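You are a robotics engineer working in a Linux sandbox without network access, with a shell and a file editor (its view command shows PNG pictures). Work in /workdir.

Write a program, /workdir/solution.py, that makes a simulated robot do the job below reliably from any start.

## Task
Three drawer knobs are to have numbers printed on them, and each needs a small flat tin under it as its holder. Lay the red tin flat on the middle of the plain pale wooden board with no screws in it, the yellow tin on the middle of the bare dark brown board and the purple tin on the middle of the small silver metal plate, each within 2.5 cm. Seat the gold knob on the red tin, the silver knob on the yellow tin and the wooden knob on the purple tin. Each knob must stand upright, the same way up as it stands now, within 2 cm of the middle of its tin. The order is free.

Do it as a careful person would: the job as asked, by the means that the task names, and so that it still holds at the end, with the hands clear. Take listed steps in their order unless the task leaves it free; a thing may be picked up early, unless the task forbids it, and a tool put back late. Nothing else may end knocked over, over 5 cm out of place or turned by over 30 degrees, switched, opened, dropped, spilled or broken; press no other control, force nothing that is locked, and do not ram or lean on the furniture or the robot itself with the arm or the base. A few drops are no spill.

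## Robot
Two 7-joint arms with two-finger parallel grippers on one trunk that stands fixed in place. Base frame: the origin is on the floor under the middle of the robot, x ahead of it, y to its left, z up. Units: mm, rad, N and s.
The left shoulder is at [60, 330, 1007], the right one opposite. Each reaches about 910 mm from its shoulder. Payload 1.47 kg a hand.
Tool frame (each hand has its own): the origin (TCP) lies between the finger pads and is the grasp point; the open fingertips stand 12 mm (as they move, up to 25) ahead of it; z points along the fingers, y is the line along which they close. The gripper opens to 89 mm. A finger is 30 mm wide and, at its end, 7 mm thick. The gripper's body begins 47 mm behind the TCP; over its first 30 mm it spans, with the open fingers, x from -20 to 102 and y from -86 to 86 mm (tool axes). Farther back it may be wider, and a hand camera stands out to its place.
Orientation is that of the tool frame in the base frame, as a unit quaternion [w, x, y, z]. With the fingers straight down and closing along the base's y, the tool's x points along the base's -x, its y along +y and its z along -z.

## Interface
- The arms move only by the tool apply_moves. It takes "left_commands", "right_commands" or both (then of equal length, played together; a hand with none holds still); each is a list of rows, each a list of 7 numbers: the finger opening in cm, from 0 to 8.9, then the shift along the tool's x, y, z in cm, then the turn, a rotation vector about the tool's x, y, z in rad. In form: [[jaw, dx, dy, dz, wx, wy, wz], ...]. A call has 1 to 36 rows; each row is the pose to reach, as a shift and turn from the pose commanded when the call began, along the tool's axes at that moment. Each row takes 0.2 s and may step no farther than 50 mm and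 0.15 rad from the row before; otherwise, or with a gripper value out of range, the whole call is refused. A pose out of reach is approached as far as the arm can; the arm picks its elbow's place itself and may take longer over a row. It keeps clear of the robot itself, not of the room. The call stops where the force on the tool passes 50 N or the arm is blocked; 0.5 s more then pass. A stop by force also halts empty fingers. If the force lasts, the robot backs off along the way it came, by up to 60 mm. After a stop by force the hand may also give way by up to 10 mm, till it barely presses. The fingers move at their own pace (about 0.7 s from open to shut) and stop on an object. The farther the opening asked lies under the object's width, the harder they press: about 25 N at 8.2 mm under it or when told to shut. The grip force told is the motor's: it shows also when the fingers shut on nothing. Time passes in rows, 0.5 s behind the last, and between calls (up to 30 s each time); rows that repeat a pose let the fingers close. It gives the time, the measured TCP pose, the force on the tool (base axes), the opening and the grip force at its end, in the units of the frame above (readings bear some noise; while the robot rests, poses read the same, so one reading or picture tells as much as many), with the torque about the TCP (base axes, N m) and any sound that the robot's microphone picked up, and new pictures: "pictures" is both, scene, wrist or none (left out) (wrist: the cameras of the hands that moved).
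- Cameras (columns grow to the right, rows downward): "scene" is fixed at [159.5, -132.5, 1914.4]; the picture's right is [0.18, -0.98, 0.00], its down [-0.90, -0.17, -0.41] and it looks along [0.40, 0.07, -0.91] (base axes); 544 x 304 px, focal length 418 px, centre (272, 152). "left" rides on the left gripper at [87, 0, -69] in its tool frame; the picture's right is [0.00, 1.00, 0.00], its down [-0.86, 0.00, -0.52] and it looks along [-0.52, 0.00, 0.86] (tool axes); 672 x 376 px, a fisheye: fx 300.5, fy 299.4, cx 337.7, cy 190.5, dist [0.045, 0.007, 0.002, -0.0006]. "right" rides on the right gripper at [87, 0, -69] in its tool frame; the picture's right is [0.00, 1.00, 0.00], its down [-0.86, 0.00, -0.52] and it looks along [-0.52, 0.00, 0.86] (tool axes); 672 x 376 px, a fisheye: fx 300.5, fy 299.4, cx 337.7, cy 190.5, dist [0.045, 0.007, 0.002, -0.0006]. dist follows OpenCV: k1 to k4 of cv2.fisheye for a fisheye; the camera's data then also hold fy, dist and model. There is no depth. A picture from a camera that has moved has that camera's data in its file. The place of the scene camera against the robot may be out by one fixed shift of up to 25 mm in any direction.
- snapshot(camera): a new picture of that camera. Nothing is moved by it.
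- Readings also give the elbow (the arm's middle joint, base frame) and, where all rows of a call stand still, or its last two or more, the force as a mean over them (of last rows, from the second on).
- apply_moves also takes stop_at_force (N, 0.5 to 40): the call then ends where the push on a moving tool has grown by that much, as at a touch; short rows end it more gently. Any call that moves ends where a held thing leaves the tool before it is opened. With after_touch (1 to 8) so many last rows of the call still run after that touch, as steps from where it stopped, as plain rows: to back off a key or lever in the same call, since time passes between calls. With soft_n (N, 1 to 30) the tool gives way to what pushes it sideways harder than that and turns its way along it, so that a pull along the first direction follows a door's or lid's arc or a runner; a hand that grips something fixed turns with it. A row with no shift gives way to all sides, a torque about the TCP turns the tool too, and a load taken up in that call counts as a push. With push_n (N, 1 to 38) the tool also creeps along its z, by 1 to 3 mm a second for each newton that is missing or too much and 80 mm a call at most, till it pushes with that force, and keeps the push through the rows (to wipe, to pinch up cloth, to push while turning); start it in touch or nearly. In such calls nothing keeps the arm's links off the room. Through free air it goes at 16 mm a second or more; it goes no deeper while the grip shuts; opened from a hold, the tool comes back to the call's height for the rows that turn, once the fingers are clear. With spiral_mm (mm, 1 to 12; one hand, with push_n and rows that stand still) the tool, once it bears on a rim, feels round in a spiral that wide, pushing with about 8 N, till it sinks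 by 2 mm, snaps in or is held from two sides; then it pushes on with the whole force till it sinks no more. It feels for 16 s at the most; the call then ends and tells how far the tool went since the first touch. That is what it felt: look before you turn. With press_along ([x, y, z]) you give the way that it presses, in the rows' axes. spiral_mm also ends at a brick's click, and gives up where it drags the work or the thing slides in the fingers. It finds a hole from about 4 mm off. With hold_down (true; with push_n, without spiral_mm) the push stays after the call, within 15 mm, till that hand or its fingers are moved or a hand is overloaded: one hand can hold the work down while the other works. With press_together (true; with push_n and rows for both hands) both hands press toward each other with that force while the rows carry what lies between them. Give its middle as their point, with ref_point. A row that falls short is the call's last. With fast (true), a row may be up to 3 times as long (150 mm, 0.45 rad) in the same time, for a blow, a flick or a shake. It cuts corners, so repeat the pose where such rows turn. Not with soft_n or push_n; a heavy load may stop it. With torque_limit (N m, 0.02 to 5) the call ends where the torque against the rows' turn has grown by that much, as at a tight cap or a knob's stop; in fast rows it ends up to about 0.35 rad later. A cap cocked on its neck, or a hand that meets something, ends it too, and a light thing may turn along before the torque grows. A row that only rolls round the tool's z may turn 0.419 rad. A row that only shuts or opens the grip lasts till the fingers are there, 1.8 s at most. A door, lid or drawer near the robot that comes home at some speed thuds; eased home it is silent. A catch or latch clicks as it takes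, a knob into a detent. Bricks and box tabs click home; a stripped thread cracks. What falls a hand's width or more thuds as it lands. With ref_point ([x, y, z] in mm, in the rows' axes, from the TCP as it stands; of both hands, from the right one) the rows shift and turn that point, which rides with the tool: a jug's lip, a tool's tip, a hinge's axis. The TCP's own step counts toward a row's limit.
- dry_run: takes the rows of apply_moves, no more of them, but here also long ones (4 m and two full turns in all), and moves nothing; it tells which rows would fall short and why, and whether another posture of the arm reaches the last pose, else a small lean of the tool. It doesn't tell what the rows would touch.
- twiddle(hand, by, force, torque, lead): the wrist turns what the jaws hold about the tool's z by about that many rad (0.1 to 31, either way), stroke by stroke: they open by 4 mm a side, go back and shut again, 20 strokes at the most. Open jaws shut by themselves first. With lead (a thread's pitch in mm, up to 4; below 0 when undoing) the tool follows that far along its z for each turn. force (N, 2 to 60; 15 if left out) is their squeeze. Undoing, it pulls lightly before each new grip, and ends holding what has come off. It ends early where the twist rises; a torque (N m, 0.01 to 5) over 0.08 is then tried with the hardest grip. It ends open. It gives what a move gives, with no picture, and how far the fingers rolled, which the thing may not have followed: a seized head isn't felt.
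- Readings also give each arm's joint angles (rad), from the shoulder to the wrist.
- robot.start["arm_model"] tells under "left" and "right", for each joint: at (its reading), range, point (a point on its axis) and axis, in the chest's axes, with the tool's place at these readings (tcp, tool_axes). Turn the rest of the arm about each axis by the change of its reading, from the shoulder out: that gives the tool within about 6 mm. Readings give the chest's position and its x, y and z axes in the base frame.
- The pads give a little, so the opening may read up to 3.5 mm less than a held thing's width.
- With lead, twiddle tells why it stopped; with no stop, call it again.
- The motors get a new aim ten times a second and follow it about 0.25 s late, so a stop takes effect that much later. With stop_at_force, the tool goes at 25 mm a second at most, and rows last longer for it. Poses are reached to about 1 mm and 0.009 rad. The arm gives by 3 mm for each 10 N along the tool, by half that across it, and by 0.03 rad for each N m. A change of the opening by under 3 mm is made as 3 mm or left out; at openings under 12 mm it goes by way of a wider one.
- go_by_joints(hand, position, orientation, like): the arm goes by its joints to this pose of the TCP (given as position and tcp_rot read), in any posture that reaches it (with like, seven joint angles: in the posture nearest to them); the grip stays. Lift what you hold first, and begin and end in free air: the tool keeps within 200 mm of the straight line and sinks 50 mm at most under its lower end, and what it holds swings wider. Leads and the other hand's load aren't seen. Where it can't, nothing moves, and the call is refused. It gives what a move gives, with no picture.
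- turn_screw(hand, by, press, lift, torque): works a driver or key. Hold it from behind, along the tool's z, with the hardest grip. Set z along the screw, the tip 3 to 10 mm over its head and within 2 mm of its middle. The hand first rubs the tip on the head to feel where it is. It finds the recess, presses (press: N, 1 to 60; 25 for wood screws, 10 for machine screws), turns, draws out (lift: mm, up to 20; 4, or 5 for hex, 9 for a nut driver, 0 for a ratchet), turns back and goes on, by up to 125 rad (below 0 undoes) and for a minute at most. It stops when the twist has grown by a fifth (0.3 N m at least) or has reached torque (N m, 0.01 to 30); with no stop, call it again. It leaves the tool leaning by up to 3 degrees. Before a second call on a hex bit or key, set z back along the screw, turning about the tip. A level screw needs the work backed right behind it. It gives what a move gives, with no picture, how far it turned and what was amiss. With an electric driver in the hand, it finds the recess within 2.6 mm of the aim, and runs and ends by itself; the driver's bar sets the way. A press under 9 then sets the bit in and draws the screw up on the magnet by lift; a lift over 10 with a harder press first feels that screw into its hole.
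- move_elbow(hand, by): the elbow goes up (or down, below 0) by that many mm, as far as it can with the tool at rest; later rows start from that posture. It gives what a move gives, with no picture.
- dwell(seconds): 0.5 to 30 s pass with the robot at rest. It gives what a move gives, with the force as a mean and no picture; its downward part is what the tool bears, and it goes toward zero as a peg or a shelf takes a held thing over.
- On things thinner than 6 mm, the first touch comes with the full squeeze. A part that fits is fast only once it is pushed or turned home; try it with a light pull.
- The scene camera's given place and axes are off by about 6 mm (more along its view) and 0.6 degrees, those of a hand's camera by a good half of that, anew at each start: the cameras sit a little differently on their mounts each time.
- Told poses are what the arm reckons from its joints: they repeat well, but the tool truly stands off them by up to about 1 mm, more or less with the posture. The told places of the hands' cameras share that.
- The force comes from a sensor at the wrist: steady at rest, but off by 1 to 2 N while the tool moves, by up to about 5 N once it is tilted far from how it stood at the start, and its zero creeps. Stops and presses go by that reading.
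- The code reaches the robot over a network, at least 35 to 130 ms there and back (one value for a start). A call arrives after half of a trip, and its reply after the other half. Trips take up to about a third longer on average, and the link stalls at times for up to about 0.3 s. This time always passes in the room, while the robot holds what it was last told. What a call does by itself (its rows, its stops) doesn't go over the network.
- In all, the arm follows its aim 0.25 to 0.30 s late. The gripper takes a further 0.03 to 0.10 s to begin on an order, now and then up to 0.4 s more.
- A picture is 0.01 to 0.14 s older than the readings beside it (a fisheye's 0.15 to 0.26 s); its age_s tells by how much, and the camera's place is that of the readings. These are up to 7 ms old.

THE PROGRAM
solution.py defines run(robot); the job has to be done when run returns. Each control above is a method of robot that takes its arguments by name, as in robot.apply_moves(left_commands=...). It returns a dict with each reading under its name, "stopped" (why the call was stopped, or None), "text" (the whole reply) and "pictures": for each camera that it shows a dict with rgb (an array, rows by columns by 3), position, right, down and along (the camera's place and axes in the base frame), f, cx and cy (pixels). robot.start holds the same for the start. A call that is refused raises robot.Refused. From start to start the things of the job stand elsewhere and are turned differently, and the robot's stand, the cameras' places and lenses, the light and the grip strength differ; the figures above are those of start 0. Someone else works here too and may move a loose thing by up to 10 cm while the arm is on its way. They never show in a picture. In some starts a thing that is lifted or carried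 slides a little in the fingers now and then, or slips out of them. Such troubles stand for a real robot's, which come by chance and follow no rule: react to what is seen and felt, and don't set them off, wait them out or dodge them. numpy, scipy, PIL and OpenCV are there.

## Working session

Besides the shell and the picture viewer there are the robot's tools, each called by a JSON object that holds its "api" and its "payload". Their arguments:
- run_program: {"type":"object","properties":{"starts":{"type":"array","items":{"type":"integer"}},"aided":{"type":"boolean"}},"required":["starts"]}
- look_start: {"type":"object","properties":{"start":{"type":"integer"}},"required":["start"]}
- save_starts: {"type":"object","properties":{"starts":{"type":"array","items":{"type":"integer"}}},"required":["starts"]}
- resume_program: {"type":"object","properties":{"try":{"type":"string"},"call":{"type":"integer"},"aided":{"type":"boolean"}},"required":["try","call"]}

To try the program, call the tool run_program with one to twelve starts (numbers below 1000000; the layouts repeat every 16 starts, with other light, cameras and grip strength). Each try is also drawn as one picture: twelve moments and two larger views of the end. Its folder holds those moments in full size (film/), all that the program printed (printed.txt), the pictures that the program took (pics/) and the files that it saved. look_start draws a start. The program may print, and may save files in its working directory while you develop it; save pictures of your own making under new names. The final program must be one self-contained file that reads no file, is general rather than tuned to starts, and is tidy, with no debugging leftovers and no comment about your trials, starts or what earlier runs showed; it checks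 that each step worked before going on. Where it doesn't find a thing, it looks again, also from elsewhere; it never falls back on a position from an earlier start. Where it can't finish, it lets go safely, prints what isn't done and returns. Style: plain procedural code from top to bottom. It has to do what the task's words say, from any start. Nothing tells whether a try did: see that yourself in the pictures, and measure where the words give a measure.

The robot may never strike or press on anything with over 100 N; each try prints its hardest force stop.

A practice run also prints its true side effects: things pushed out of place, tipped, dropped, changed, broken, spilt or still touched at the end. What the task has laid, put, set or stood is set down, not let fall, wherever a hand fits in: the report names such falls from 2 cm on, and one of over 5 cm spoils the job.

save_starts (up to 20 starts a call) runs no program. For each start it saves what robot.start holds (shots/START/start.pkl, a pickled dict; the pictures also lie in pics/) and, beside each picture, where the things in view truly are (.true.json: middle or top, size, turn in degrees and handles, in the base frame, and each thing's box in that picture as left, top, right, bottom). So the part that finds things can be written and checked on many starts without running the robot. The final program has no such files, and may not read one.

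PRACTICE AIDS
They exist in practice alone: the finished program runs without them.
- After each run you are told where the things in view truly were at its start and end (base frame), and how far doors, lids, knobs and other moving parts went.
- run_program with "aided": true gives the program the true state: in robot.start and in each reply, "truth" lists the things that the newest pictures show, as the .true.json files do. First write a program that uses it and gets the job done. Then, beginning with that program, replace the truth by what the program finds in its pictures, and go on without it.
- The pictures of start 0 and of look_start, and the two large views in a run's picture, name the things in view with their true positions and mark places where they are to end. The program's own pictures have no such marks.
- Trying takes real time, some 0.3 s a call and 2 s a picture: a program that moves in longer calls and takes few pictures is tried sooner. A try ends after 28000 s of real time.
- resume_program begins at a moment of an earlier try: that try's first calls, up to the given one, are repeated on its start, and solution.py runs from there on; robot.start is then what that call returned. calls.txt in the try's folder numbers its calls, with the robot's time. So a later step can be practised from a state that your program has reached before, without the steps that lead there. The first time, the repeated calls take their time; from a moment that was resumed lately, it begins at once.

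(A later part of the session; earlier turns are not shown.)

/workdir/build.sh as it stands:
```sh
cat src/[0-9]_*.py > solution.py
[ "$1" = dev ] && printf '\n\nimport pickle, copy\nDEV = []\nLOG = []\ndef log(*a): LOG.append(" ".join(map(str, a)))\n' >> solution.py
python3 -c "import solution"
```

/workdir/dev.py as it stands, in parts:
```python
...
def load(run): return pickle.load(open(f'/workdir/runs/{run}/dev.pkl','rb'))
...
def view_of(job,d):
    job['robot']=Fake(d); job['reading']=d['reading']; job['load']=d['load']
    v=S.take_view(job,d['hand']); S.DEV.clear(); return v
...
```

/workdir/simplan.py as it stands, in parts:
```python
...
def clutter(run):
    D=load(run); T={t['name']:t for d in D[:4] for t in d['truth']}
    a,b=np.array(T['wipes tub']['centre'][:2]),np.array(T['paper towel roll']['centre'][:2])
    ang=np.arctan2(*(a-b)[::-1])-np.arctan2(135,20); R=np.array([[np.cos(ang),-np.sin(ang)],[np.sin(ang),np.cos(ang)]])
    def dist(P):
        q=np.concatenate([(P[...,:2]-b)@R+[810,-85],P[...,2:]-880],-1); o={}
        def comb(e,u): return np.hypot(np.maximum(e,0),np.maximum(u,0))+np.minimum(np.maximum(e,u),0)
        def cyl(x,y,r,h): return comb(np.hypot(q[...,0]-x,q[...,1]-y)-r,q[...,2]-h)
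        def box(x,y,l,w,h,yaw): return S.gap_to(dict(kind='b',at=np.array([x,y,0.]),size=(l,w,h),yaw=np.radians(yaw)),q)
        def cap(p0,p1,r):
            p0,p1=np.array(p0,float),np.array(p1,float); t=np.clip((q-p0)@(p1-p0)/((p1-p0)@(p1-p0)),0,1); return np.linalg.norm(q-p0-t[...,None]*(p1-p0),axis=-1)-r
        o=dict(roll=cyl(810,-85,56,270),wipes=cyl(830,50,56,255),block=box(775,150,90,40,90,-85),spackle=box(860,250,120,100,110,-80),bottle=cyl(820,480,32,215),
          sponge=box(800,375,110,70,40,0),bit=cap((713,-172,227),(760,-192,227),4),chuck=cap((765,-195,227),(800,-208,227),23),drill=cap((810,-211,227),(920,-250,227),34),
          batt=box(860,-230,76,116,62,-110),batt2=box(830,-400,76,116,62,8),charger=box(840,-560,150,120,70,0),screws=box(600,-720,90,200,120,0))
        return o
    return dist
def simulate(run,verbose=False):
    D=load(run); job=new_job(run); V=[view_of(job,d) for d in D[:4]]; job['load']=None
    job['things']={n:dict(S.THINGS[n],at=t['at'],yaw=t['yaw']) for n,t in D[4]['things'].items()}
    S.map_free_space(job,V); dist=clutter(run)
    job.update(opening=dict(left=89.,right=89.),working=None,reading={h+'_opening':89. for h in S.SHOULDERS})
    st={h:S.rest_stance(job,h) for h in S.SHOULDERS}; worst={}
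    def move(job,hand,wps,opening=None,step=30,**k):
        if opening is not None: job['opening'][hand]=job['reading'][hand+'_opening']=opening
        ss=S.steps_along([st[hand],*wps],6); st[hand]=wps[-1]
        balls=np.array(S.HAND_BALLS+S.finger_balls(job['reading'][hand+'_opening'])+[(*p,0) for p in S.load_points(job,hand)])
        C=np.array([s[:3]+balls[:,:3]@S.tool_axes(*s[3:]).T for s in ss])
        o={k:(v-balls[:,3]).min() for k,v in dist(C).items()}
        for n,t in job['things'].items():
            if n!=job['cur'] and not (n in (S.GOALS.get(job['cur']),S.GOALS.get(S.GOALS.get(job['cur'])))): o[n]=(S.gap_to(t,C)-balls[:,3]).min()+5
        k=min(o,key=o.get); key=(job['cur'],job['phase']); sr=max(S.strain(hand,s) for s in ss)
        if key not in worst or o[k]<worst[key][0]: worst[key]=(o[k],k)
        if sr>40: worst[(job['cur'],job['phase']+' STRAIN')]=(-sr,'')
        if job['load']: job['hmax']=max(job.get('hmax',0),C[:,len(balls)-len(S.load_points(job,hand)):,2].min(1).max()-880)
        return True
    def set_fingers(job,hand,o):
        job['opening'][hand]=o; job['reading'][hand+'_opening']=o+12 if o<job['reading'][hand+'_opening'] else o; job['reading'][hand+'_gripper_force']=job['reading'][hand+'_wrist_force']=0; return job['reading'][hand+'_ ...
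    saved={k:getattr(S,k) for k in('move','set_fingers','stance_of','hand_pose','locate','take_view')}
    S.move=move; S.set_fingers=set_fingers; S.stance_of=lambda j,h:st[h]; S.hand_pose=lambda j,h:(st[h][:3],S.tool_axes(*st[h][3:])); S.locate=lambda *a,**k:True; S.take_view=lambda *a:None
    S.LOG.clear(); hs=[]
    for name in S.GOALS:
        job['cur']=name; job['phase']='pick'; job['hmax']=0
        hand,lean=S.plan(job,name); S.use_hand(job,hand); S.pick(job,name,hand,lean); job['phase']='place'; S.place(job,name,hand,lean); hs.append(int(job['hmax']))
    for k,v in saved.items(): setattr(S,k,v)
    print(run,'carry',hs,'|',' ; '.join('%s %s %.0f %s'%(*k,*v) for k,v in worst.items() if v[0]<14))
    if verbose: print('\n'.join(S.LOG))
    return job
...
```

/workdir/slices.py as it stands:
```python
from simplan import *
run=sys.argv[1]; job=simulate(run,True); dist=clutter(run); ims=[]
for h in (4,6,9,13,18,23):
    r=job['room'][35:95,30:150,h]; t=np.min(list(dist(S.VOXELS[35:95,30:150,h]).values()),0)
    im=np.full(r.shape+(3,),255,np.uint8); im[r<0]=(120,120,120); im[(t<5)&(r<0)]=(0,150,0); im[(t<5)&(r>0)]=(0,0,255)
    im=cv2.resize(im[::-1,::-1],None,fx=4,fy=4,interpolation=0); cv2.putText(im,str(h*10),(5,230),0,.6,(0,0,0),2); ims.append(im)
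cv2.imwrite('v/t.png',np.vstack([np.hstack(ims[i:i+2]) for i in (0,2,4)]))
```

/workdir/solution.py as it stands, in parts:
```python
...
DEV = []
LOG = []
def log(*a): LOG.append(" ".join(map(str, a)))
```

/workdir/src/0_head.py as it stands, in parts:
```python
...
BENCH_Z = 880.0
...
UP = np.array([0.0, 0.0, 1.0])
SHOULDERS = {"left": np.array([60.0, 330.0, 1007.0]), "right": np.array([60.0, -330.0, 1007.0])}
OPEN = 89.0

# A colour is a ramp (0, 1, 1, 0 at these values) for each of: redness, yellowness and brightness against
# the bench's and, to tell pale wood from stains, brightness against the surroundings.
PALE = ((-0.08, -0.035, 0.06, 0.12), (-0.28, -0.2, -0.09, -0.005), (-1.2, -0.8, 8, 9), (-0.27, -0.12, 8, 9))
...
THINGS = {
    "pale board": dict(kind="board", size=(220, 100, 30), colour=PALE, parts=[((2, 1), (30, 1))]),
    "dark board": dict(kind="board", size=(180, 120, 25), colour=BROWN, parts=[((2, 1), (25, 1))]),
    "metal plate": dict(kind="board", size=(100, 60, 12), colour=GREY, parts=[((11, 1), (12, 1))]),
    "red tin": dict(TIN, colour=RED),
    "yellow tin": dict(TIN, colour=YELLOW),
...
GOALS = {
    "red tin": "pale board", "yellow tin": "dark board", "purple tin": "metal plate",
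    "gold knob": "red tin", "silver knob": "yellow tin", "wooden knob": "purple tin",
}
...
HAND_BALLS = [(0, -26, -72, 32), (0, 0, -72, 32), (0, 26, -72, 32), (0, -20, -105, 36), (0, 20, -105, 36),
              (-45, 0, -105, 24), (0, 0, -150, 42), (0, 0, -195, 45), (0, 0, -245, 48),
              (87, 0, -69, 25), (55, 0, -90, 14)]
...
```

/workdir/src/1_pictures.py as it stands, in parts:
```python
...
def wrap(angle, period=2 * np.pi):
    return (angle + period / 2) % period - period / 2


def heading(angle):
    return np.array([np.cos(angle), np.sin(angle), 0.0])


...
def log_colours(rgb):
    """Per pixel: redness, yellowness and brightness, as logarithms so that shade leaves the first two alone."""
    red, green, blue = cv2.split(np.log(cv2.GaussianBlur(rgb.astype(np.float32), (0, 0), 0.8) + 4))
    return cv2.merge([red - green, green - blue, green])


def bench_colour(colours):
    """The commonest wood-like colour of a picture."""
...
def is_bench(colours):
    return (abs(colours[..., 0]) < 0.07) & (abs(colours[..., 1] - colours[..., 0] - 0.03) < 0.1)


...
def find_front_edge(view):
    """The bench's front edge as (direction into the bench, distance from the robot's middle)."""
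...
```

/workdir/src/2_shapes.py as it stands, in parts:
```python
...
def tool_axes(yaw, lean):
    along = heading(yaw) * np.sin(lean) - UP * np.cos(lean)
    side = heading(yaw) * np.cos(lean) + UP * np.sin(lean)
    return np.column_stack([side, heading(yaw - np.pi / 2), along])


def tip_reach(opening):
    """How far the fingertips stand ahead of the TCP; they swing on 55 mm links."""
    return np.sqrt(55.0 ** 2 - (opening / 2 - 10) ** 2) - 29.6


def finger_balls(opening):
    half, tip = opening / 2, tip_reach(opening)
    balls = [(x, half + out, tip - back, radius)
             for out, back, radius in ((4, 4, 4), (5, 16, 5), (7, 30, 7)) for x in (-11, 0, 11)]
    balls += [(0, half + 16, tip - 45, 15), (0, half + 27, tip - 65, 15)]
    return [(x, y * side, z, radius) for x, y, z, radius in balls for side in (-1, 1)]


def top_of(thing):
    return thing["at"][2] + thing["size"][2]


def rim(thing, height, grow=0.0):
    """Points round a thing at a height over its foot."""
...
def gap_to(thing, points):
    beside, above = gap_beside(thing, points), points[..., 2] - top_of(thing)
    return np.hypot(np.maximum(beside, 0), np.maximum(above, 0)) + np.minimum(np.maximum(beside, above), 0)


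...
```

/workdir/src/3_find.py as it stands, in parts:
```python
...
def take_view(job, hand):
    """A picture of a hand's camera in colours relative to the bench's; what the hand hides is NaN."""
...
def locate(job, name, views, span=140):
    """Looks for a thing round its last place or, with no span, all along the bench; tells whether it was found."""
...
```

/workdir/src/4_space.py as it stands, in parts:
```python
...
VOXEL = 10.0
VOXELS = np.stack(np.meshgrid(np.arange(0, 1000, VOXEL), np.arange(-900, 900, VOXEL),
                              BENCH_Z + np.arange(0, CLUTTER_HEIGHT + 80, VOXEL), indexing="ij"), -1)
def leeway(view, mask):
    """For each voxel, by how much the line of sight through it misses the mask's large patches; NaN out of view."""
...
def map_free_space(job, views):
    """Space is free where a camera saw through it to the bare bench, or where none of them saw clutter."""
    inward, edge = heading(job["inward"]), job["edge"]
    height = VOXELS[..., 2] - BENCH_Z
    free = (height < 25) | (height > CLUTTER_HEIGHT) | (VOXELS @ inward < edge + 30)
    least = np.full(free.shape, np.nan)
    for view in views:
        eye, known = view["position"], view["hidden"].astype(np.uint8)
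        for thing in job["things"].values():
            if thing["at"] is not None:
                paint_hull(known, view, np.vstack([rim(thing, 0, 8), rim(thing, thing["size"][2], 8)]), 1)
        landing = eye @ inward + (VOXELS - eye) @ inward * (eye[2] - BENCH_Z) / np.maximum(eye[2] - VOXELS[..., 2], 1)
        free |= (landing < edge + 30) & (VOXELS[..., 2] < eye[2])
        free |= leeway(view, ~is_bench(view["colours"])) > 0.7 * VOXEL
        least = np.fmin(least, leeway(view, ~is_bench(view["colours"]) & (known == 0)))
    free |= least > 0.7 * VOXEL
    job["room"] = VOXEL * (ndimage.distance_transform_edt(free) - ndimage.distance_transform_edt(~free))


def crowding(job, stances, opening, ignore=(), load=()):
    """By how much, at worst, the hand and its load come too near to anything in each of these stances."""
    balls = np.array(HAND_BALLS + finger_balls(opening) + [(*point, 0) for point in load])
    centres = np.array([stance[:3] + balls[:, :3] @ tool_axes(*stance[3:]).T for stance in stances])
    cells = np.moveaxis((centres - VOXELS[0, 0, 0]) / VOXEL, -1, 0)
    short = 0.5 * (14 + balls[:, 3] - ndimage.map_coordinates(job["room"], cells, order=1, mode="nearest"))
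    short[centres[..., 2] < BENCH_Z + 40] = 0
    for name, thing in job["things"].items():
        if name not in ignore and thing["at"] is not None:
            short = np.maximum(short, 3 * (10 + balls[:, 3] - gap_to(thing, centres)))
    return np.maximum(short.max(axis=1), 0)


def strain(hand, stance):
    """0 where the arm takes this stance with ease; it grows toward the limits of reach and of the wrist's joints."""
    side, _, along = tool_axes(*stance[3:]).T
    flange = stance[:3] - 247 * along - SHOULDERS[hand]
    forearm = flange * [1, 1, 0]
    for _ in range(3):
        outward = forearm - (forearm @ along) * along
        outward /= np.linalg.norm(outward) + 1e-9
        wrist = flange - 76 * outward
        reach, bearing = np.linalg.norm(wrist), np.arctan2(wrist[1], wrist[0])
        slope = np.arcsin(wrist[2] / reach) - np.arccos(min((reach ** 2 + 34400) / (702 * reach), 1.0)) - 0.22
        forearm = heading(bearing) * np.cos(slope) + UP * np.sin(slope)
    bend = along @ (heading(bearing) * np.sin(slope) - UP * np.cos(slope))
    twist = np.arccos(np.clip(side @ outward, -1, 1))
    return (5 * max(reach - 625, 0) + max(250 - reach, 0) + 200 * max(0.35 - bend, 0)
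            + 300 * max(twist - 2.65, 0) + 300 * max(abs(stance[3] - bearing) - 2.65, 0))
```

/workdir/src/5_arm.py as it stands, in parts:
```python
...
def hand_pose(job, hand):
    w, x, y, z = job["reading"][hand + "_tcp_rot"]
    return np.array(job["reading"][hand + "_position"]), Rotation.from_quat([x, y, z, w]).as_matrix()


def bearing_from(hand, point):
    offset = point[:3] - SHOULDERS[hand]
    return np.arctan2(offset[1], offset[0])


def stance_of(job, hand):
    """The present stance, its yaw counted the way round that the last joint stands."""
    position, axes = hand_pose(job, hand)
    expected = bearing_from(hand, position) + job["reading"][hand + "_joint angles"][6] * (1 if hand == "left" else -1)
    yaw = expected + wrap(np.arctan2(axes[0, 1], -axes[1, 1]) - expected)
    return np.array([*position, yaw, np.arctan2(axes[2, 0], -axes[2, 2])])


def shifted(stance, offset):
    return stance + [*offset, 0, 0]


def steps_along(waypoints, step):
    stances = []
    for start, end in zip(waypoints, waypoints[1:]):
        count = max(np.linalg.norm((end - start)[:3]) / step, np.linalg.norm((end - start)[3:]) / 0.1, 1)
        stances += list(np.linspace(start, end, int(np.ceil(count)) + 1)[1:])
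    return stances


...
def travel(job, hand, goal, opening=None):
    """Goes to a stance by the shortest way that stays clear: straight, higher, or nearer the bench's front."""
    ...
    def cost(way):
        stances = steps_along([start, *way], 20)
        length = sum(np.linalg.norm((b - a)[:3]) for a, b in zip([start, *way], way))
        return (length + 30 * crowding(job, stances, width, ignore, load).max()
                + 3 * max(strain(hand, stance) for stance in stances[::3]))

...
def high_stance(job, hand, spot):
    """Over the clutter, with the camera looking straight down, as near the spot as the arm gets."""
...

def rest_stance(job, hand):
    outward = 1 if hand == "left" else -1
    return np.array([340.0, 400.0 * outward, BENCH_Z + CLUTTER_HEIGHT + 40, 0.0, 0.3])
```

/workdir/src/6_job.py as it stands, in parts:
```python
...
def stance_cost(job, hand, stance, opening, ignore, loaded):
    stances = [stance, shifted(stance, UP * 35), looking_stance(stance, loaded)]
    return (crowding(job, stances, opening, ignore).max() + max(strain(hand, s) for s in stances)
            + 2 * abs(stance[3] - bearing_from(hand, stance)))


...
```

```bash
cd /workdir && python3 - <<'E'
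p='src/4_space.py'; s=open(p).read()
s=s.replace('''        free |= leeway(view, ~is_bench(view["colours"])) > 0.7 * VOXEL
''','''        free |= leeway(view, ~is_bench(view["colours"]) & ~view["hidden"]) > 0.7 * VOXEL
''')
a=s.index("def crowding"); b=s.index("def strain")
s=s[:a]+'''def crowding(job, stances, opening, ignore=(), load=()):
    """0 where the hand and its load keep well clear of everything in these stances; it grows fast as they come near."""
    balls = np.array(HAND_BALLS + finger_balls(opening) + [(*point, 0) for point in load])
    centres = np.array([stance[:3] + balls[:, :3] @ tool_axes(*stance[3:]).T for stance in stances])
    cells = np.moveaxis((centres - VOXELS[0, 0, 0]) / VOXEL, -1, 0)
    short = 0.5 * (16 + balls[:, 3] - ndimage.map_coordinates(job["room"], cells, order=1, mode="nearest"))
    short[centres[..., 2] < BENCH_Z + 40] = 0
    for name, thing in job["things"].items():
        if name not in ignore and thing["at"] is not None:
            short = np.maximum(short, 10 + balls[:, 3] - gap_to(thing, centres))
    return (np.maximum(short, 0) ** 2).sum()


'''+s[b:]
open(p,'w').write(s)
p='src/5_arm.py'; s=open(p).read()
s=s.replace('''        return (length + 30 * crowding(job, stances, width, ignore, load).max()
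''','''        return (length + 10 * crowding(job, stances, width, ignore, load)
''')
s=s.replace("steps_along([start, *way], 20)","steps_along([start, *way], 15)")
open(p,'w').write(s)
p='src/6_job.py'; s=open(p).read()
s=s.replace("crowding(job, stances, opening, ignore).max() +","crowding(job, stances, opening, ignore) +")
open(p,'w').write(s)
E
sh build.sh dev; time python3 simplan.py
```

```text
007_start9 carry [60, 55, 42, 74, 69, 56] | silver knob pick 4 bit
008_start0 carry [60, 55, 42, 74, 69, 56] | 
008_start11 carry [60, 55, 42, 74, 69, 56] | purple tin pick STRAIN -186  ; purple tin place STRAIN -185 
008_start2 carry [60, 55, 42, 74, 69, 56] | 
008_start21 carry [60, 55, 42, 74, 69, 56] | purple tin pick 10 sponge
008_start23 carry [60, 55, 42, 74, 69, 56] | 
008_start30 carry [60, 55, 42, 74, 69, 56] | 
008_start6 carry [60, 100, 42, 74, 69, 56] | 
008_start8 carry [60, 55, 42, 74, 69, 56] | 
real	0m22.519s
user	0m22.032s
sys	0m0.839s
```

```bash
cd /workdir && python3 slices.py 008_start11; python3 - <<'E'
from simplan import *
job=simulate('008_start11')
for n,t in job['things'].items(): print(n,t['at'],round(np.degrees(t['yaw'])))
print([ (d['hand'],d['view']['position'].round()) for d in load('008_start11')[:4]], job['edge'])
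E
```

```text
008_start11 carry [60, 55, 42, 74, 69, 56] | purple tin pick STRAIN -186  ; purple tin place STRAIN -185 
plan red tin left [0.1 6.3 0.5]
   grip red tin [-45.   8.] 46 0 0
   set red tin [-10.   8.] [ 0.  0. -5.] 0
plan yellow tin left [ 0.5 13.8  5.4]
   grip yellow tin [-8. 30.] 62 0 0
   set yellow tin [ 5. 30.] [ 0.  0. -5.] 0
plan purple tin left [ -0.3 549.8   3.6]
   grip purple tin [222. -15.] 46 0 0
   set purple tin [135. -15.] [ 0.  0. -5.] 0
plan gold knob left [0.3 2.1 1.3]
   grip gold knob [-12.  15.] 21.0 0 0
   set gold knob [-25.  15.] [ 0.  0. -5.] 0
plan silver knob left [  0.5   3.2 311.5]
   grip silver knob [-46.  30.] 21.0 0 0
   set silver knob [-10.  30.] [ 0.  0. -5.] 0
plan wooden knob left [0.  3.  1.6]
   grip wooden knob [20.  0.] 29.5 0 0
   set wooden knob [-15.   0.] [ 0.  0. -5.] 0
008_start11 carry [60, 55, 42, 74, 69, 56] | purple tin pick STRAIN -186  ; purple tin place STRAIN -185 
pale board [533. 370. 880.] 143
dark board [744. 212. 880.] -47
metal plate [404. 525. 880.] 7
red tin [533. 370. 910.] 170
yellow tin [744. 212. 905.] 275
purple tin [404. 525. 892.] -45
gold knob [533. 370. 924.] 35
silver knob [744. 212. 919.] -142
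wooden knob [404. 525. 906.] 45
[('left', array([ 237.,  770., 1308.])), ('left', array([ 419.,  584., 1308.])), ('left', array([ 598.,  397., 1307.])), ('left', array([ 693.,  230., 1308.]))] 485.0
```

View /workdir/v/t.png

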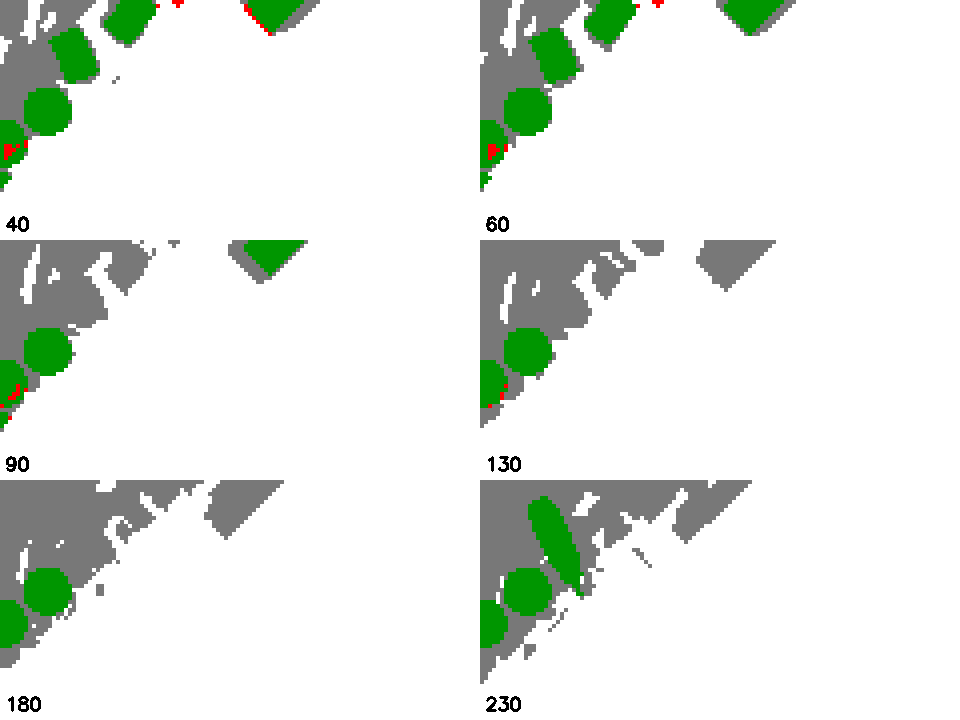

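```bash
cd /workdir && cat > src/6_job.py <<'E'


# ---------------------------------------------------------------- choosing how to hold a thing

def holding_stance(thing, foot, yaw, lean, width):
    """The stance that holds a thing whose foot is at this point."""
    tips = foot + UP * (thing["tips"] + 15 * abs(np.sin(lean)))
    pad_middle = 4 if thing["kind"] == "tin" else 12
    position = tips + heading(yaw) * np.tan(lean) * pad_middle - tool_axes(yaw, lean)[:, 2] * tip_reach(width)
    return np.array([*position, yaw, lean])


def looking_stance(stance, loaded):
    """Drawn back from a stance, so that the camera sees the place past the fingers and their load."""
    if loaded:
        return shifted(stance, UP * 30 - heading(stance[3]) * 55)
    return shifted(stance, -tool_axes(*stance[3:])[:, 2] * 70)


def middle_of_top(thing):
    return np.array([*thing["at"][:2], top_of(thing)])


def easiest(job, name, hand, foot, lean, grips, loaded):
    """Of the (yaw, width) grips on a thing with its foot here, the easiest as (cost, stance, width)."""
    ignore = [name] + [key for key, other in job["things"].items() if other["at"] is not None and top_of(other) < foot[2] + 3]
    options = []
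    for yaw, width in grips:
        stance = holding_stance(job["things"][name], foot, yaw, lean, width)
        stances = [stance, shifted(stance, UP * 35), looking_stance(stance, False), looking_stance(stance, loaded)]
        cost = crowding(job, stances, min(width + 28, OPEN), ignore) + 4 * max(strain(hand, s) for s in stances)
        options.append((cost + 2 * abs(yaw - bearing_from(hand, foot)) + 0.1 * width, stance, width))
    return min(options, key=lambda option: option[0])


def best_pick(job, name, hand, lean):
    thing = job["things"][name]
    bearing = bearing_from(hand, thing["at"])
    if thing["kind"] == "knob":
        grips = [(bearing + turn, thing["held"]) for turn in TURNS]
    else:
        grips = [(bearing + wrap(thing["yaw"] + k * np.pi / 2 - bearing), thing["size"][1 - k % 2]) for k in range(4)]
    return easiest(job, name, hand, thing["at"], lean, grips, False)


def best_place(job, name, hand, lean, width, foot):
    return easiest(job, name, hand, foot, lean, [(bearing_from(hand, foot) + turn, width) for turn in TURNS], True)


def plan(job, name, foot):
    """The hand and lean that serve best at both ends, since a thing stays level only if the lean is kept."""
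    options = []
    for hand in SHOULDERS:
        for lean in LEANS:
            pick_cost, _, width = best_pick(job, name, hand, lean)
            place_cost = best_place(job, name, hand, lean, width, foot)[0]
            options.append((pick_cost + place_cost + 8 * abs(lean - 0.2), hand, lean))
    log("plan", name, min(options)[1], np.round(min(options)[::2], 1))
    return min(options)[1:]


# ---------------------------------------------------------------- the job

def use_hand(job, hand):
    """Takes the other hand out of the way."""
    if job["working"] not in (None, hand):
        travel(job, job["working"], rest_stance(job["working"]))
    job["working"] = hand


def look_closely(job, name):
    """Looks for a thing from close over the place where it last was."""
    options = [(*best_pick(job, name, hand, lean)[:2], hand) for hand in SHOULDERS for lean in LEANS]
    _, stance, hand = min(options, key=lambda option: option[0])
    use_hand(job, hand)
    travel(job, hand, looking_stance(stance, False), OPEN)
    job["tag"] = ("close", name)
    return locate(job, name, [take_view(job, hand)])


def survey(job):
    """Pictures the bench's front strip from above, each time from other spots; finds all things and maps the free space."""
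    depth, shift = ((180, 0), (130, 55), (210, -55))[job["surveys"] % 3]
    job["surveys"] += 1
    views = []
    for along in np.linspace(450, -450, 7) * (-1 if job["working"] == "right" else 1) + shift:
        spot = heading(job["inward"]) * (job["edge"] + depth) + heading(job["inward"] + np.pi / 2) * along
        hand = min(SHOULDERS, key=lambda side: np.linalg.norm(spot - SHOULDERS[side]))
        use_hand(job, hand)
        travel(job, hand, high_stance(job, hand, spot), OPEN)
        job["tag"] = ("survey", None)
        views.append(take_view(job, hand))
    unseen = [name for name in THINGS if not locate(job, name, views)]
    map_free_space(job, views)
    log("survey: unseen", unseen, "q", [round(float(t["quality"]), 2) for t in job["things"].values()])
    for name in unseen:
        thing = job["things"][name]
        if thing["at"] is not None and not (thing["kind"] != "board" and look_closely(job, name) or locate(job, name, views, None)):
            thing["at"] = None


def pick(job, name, hand, lean):
    """Looks at a thing from close by, following it if it has been moved, then grips and lifts it."""
    thing = job["things"][name]
    for _ in range(4):
        _, stance, width = best_pick(job, name, hand, lean)
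        opening, expected = min(width + 28, OPEN), thing["at"]
        job["tag"] = ("pick", name)
        if not (travel(job, hand, looking_stance(stance, False), opening) and locate(job, name, [take_view(job, hand)])):
            return False
        if np.linalg.norm(thing["at"] - expected) < 12:
            break
        log("   MOVED", name, expected, thing["at"])
    else:
        return False
    yaw = stance[3] + (wrap(thing["yaw"] - stance[3], np.pi / 2) if thing["kind"] == "tin" else 0)
    stance = holding_stance(thing, thing["at"], yaw, lean, width)
    above = shifted(stance, UP * 35)
    if not (move(job, hand, [above], step=15) and move(job, hand, [stance], step=5, stop_at_force=6)
            and abs(set_fingers(job, hand, width - 12) - width + 1) < 4):
        log("   no grip", job["reading"][hand + "_opening"], job["reading"]["stopped"])
        set_fingers(job, hand, opening)
        move(job, hand, [above], step=10)
        return False
    position, axes = hand_pose(job, hand)
    outline = np.vstack([rim(thing, 0, 2), rim(thing, thing["size"][2], 2)])
    job["load"] = dict(name=name, hand=hand, width=width, points=(outline - position) @ axes, turn=thing["yaw"] - yaw)
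    return move(job, hand, [shifted(stance, UP * 20)], step=8) and holds(job)


def holds(job):
    load = job["load"]
    return load is not None and job["reading"][load["hand"] + "_opening"] > load["width"] - 6


def let_go(job):
    """Opens the fingers where they are and draws them up clear."""
    load, job["load"] = job["load"], None
    stance, thing = stance_of(job, load["hand"]), job["things"][load["name"]]
    thing["yaw"] = stance[3] + load["turn"]
    set_fingers(job, load["hand"], min(load["width"] + 20, OPEN))
    move(job, load["hand"], [shifted(stance, UP * 35)], step=8)


def set_down(job, stance, foot):
    """Lowers the load into a stance till it is felt to stand there, and lets go."""
    hand = job["load"]["hand"]
    if not move(job, hand, [shifted(stance, UP * 30), shifted(stance, UP * 15)], step=12):
        return False
    for _ in range(2):
        if move(job, hand, [shifted(stance, -UP * 5)], step=1.5, stop_at_force=2.5) or not holds(job):
            move(job, hand, [shifted(stance, UP * 30)], step=12)
            return False
        log("   set", np.round(np.degrees(stance[3:])), np.round(stance_of(job, hand) - stance, 1)[:3], job["reading"][hand + "_wrist_force"])
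        if stance_of(job, hand)[2] < stance[2] + 3:
            break
    job["things"][job["load"]["name"]]["at"] = foot
    let_go(job)
    return True


def place(job, name, hand, lean):
    """Carries the load to its support, looks where that is now, sets the load on its middle and looks at the result."""
    support, width = job["things"][GOALS[name]], job["load"]["width"]
    for _ in range(4):
        stance, expected = best_place(job, name, hand, lean, width, middle_of_top(support))[1], support["at"]
        job["tag"] = ("place", GOALS[name])
        if not (travel(job, hand, looking_stance(stance, True)) and holds(job) and locate(job, GOALS[name], [take_view(job, hand)])):
            return False
        if np.linalg.norm(support["at"] - expected) < 15:
            break
        log("   MOVED", GOALS[name], expected, support["at"])
    else:
        return False
    stance = holding_stance(job["things"][name], middle_of_top(support), stance[3], lean, width)
    job["tag"] = ("check", name)
    return (set_down(job, stance, middle_of_top(support)) and move(job, hand, [looking_stance(stance, False)], step=15)
            and locate(job, name, [take_view(job, hand)]))


def put_back(job, lean):
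    """Frees the hand after a failed step: a load that is still held goes back where it was taken."""
    load = job["load"]
    thing, hand = job["things"][load["name"]], load["hand"]
    stance = best_place(job, load["name"], hand, lean, load["width"], thing["at"])[1]
    if not (holds(job) and travel(job, hand, shifted(stance, UP * 30)) and set_down(job, stance, thing["at"])):
        thing["at"] = np.array([*stance_of(job, hand)[:2], BENCH_Z])
        let_go(job)


def is_done(job, name):
    thing, support = job["things"][name], job["things"][GOALS[name]]
    if thing["at"] is None or support["at"] is None:
        return False
    miss = thing["at"] - middle_of_top(support)
    return np.linalg.norm(miss[:2]) < (17 if thing["kind"] == "tin" else 13) and abs(miss[2]) < 4


def is_due(job, name):
    """Whether a thing is yet to be moved, is known where it is, and has its support ready."""
    support = GOALS[name]
    ready = is_done(job, support) if support in GOALS else job["things"][support]["at"] is not None
    return ready and job["things"][name]["at"] is not None and not is_done(job, name)


def stack_all(job):
    """Surveys and moves what is due, over and over, till a survey shows everything in its place."""
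    tries = dict.fromkeys(GOALS, 0)
    for _ in range(12):
        survey(job)
        if all(is_done(job, name) for name in GOALS):
            return
        for name in GOALS:
            if is_due(job, name) and tries[name] < 5:
                tries[name] += 1
                hand, lean = plan(job, name, middle_of_top(job["things"][GOALS[name]]))
                use_hand(job, hand)
                if not (pick(job, name, hand, lean) and place(job, name, hand, lean)):
                    log("   FAILED", name, job["tag"], job["reading"]["text"][:900].replace("\n", "; "))
                    if job["load"]:
                        put_back(job, lean)
                    break


def run(robot):
    scene = dict(robot.start["pictures"]["scene"])
    scene["colours"] = log_colours(scene["rgb"])
    scene["colours"] -= bench_colour(scene["colours"])
    inward, edge = find_front_edge(scene)
    job = {
        "robot": robot, "reading": robot.start, "inward": inward, "edge": edge, "surveys": 0,
        "things": {name: dict(spec, at=None, yaw=0.0) for name, spec in THINGS.items()},
        "working": None, "load": None, "opening": dict.fromkeys(SHOULDERS, OPEN), "bench colour": {},
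        "brightest": {hand: robot.start["pictures"][hand]["rgb"].max(axis=2) for hand in SHOULDERS},
    }
    map_free_space(job, [])
    try:
        for hand in SHOULDERS:
            start, rest = stance_of(job, hand), rest_stance(hand)
            move(job, hand, [shifted(start, UP * (rest[2] - start[2])), rest])
        stack_all(job)
        use_hand(job, None)
        log("done:", {name: bool(is_done(job, name)) for name in GOALS})
    finally:
        pickle.dump(DEV, open("dev.pkl", "wb"))
        open("log.txt", "w").write("\n".join(LOG))
E
python3 - <<'E'
p='src/5_arm.py'; s=open(p).read()
s=s.replace("def rest_stance(job, hand):","def rest_stance(hand):")
open(p,'w').write(s)
p='src/0_head.py'; s=open(p).read()
s=s.replace("OPEN = 89.0\n","OPEN = 89.0\nLEANS = np.radians([-15, -8, 0, 8, 15, 22, 30])\nTURNS = np.radians(np.arange(-150, 151, 15))\n")
open(p,'w').write(s)
p='simplan.py'; s=open(p).read()
s=s.replace("S.rest_stance(job,h)","S.rest_stance(h)").replace("S.plan(job,name)","S.plan(job,name,S.middle_of_top(job['things'][S.GOALS[name]]))")
s=s.replace("V=[view_of(job,d) for d in D[:4]]","N=nsurvey(D); V=[view_of(job,d) for d in D[:N]]").replace("D[4]['things']","D[N]['things']").replace("for d in D[:4] for t","for d in D[:nsurvey(D)] for t")
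s=s.replace("        return True\n    def set_f","        if k0.get('stop_at_force')==2.5: st[hand]=S.shifted(st[hand],S.UP*5); return False\n        return True\n    def set_f").replace("step=30,**k)","step=30,**k0)")
open(p,'w').write(s)
open('dev.py','a').write("def nsurvey(D): return min(7,next(i for i,d in enumerate(D) if d['tag'][0]!='survey'))\n")
E
sh build.sh dev; python3 simplan.py 008_start2 008_start6
```

```text
008_start2 carry [60, 55, 42, 74, 69, 56] | 
008_start21 carry [60, 55, 42, 74, 69, 56] | purple tin pick 10 sponge
008_start23 carry [60, 55, 42, 74, 69, 56] | 
008_start6 carry [60, 100, 42, 74, 69, 56] | 
```

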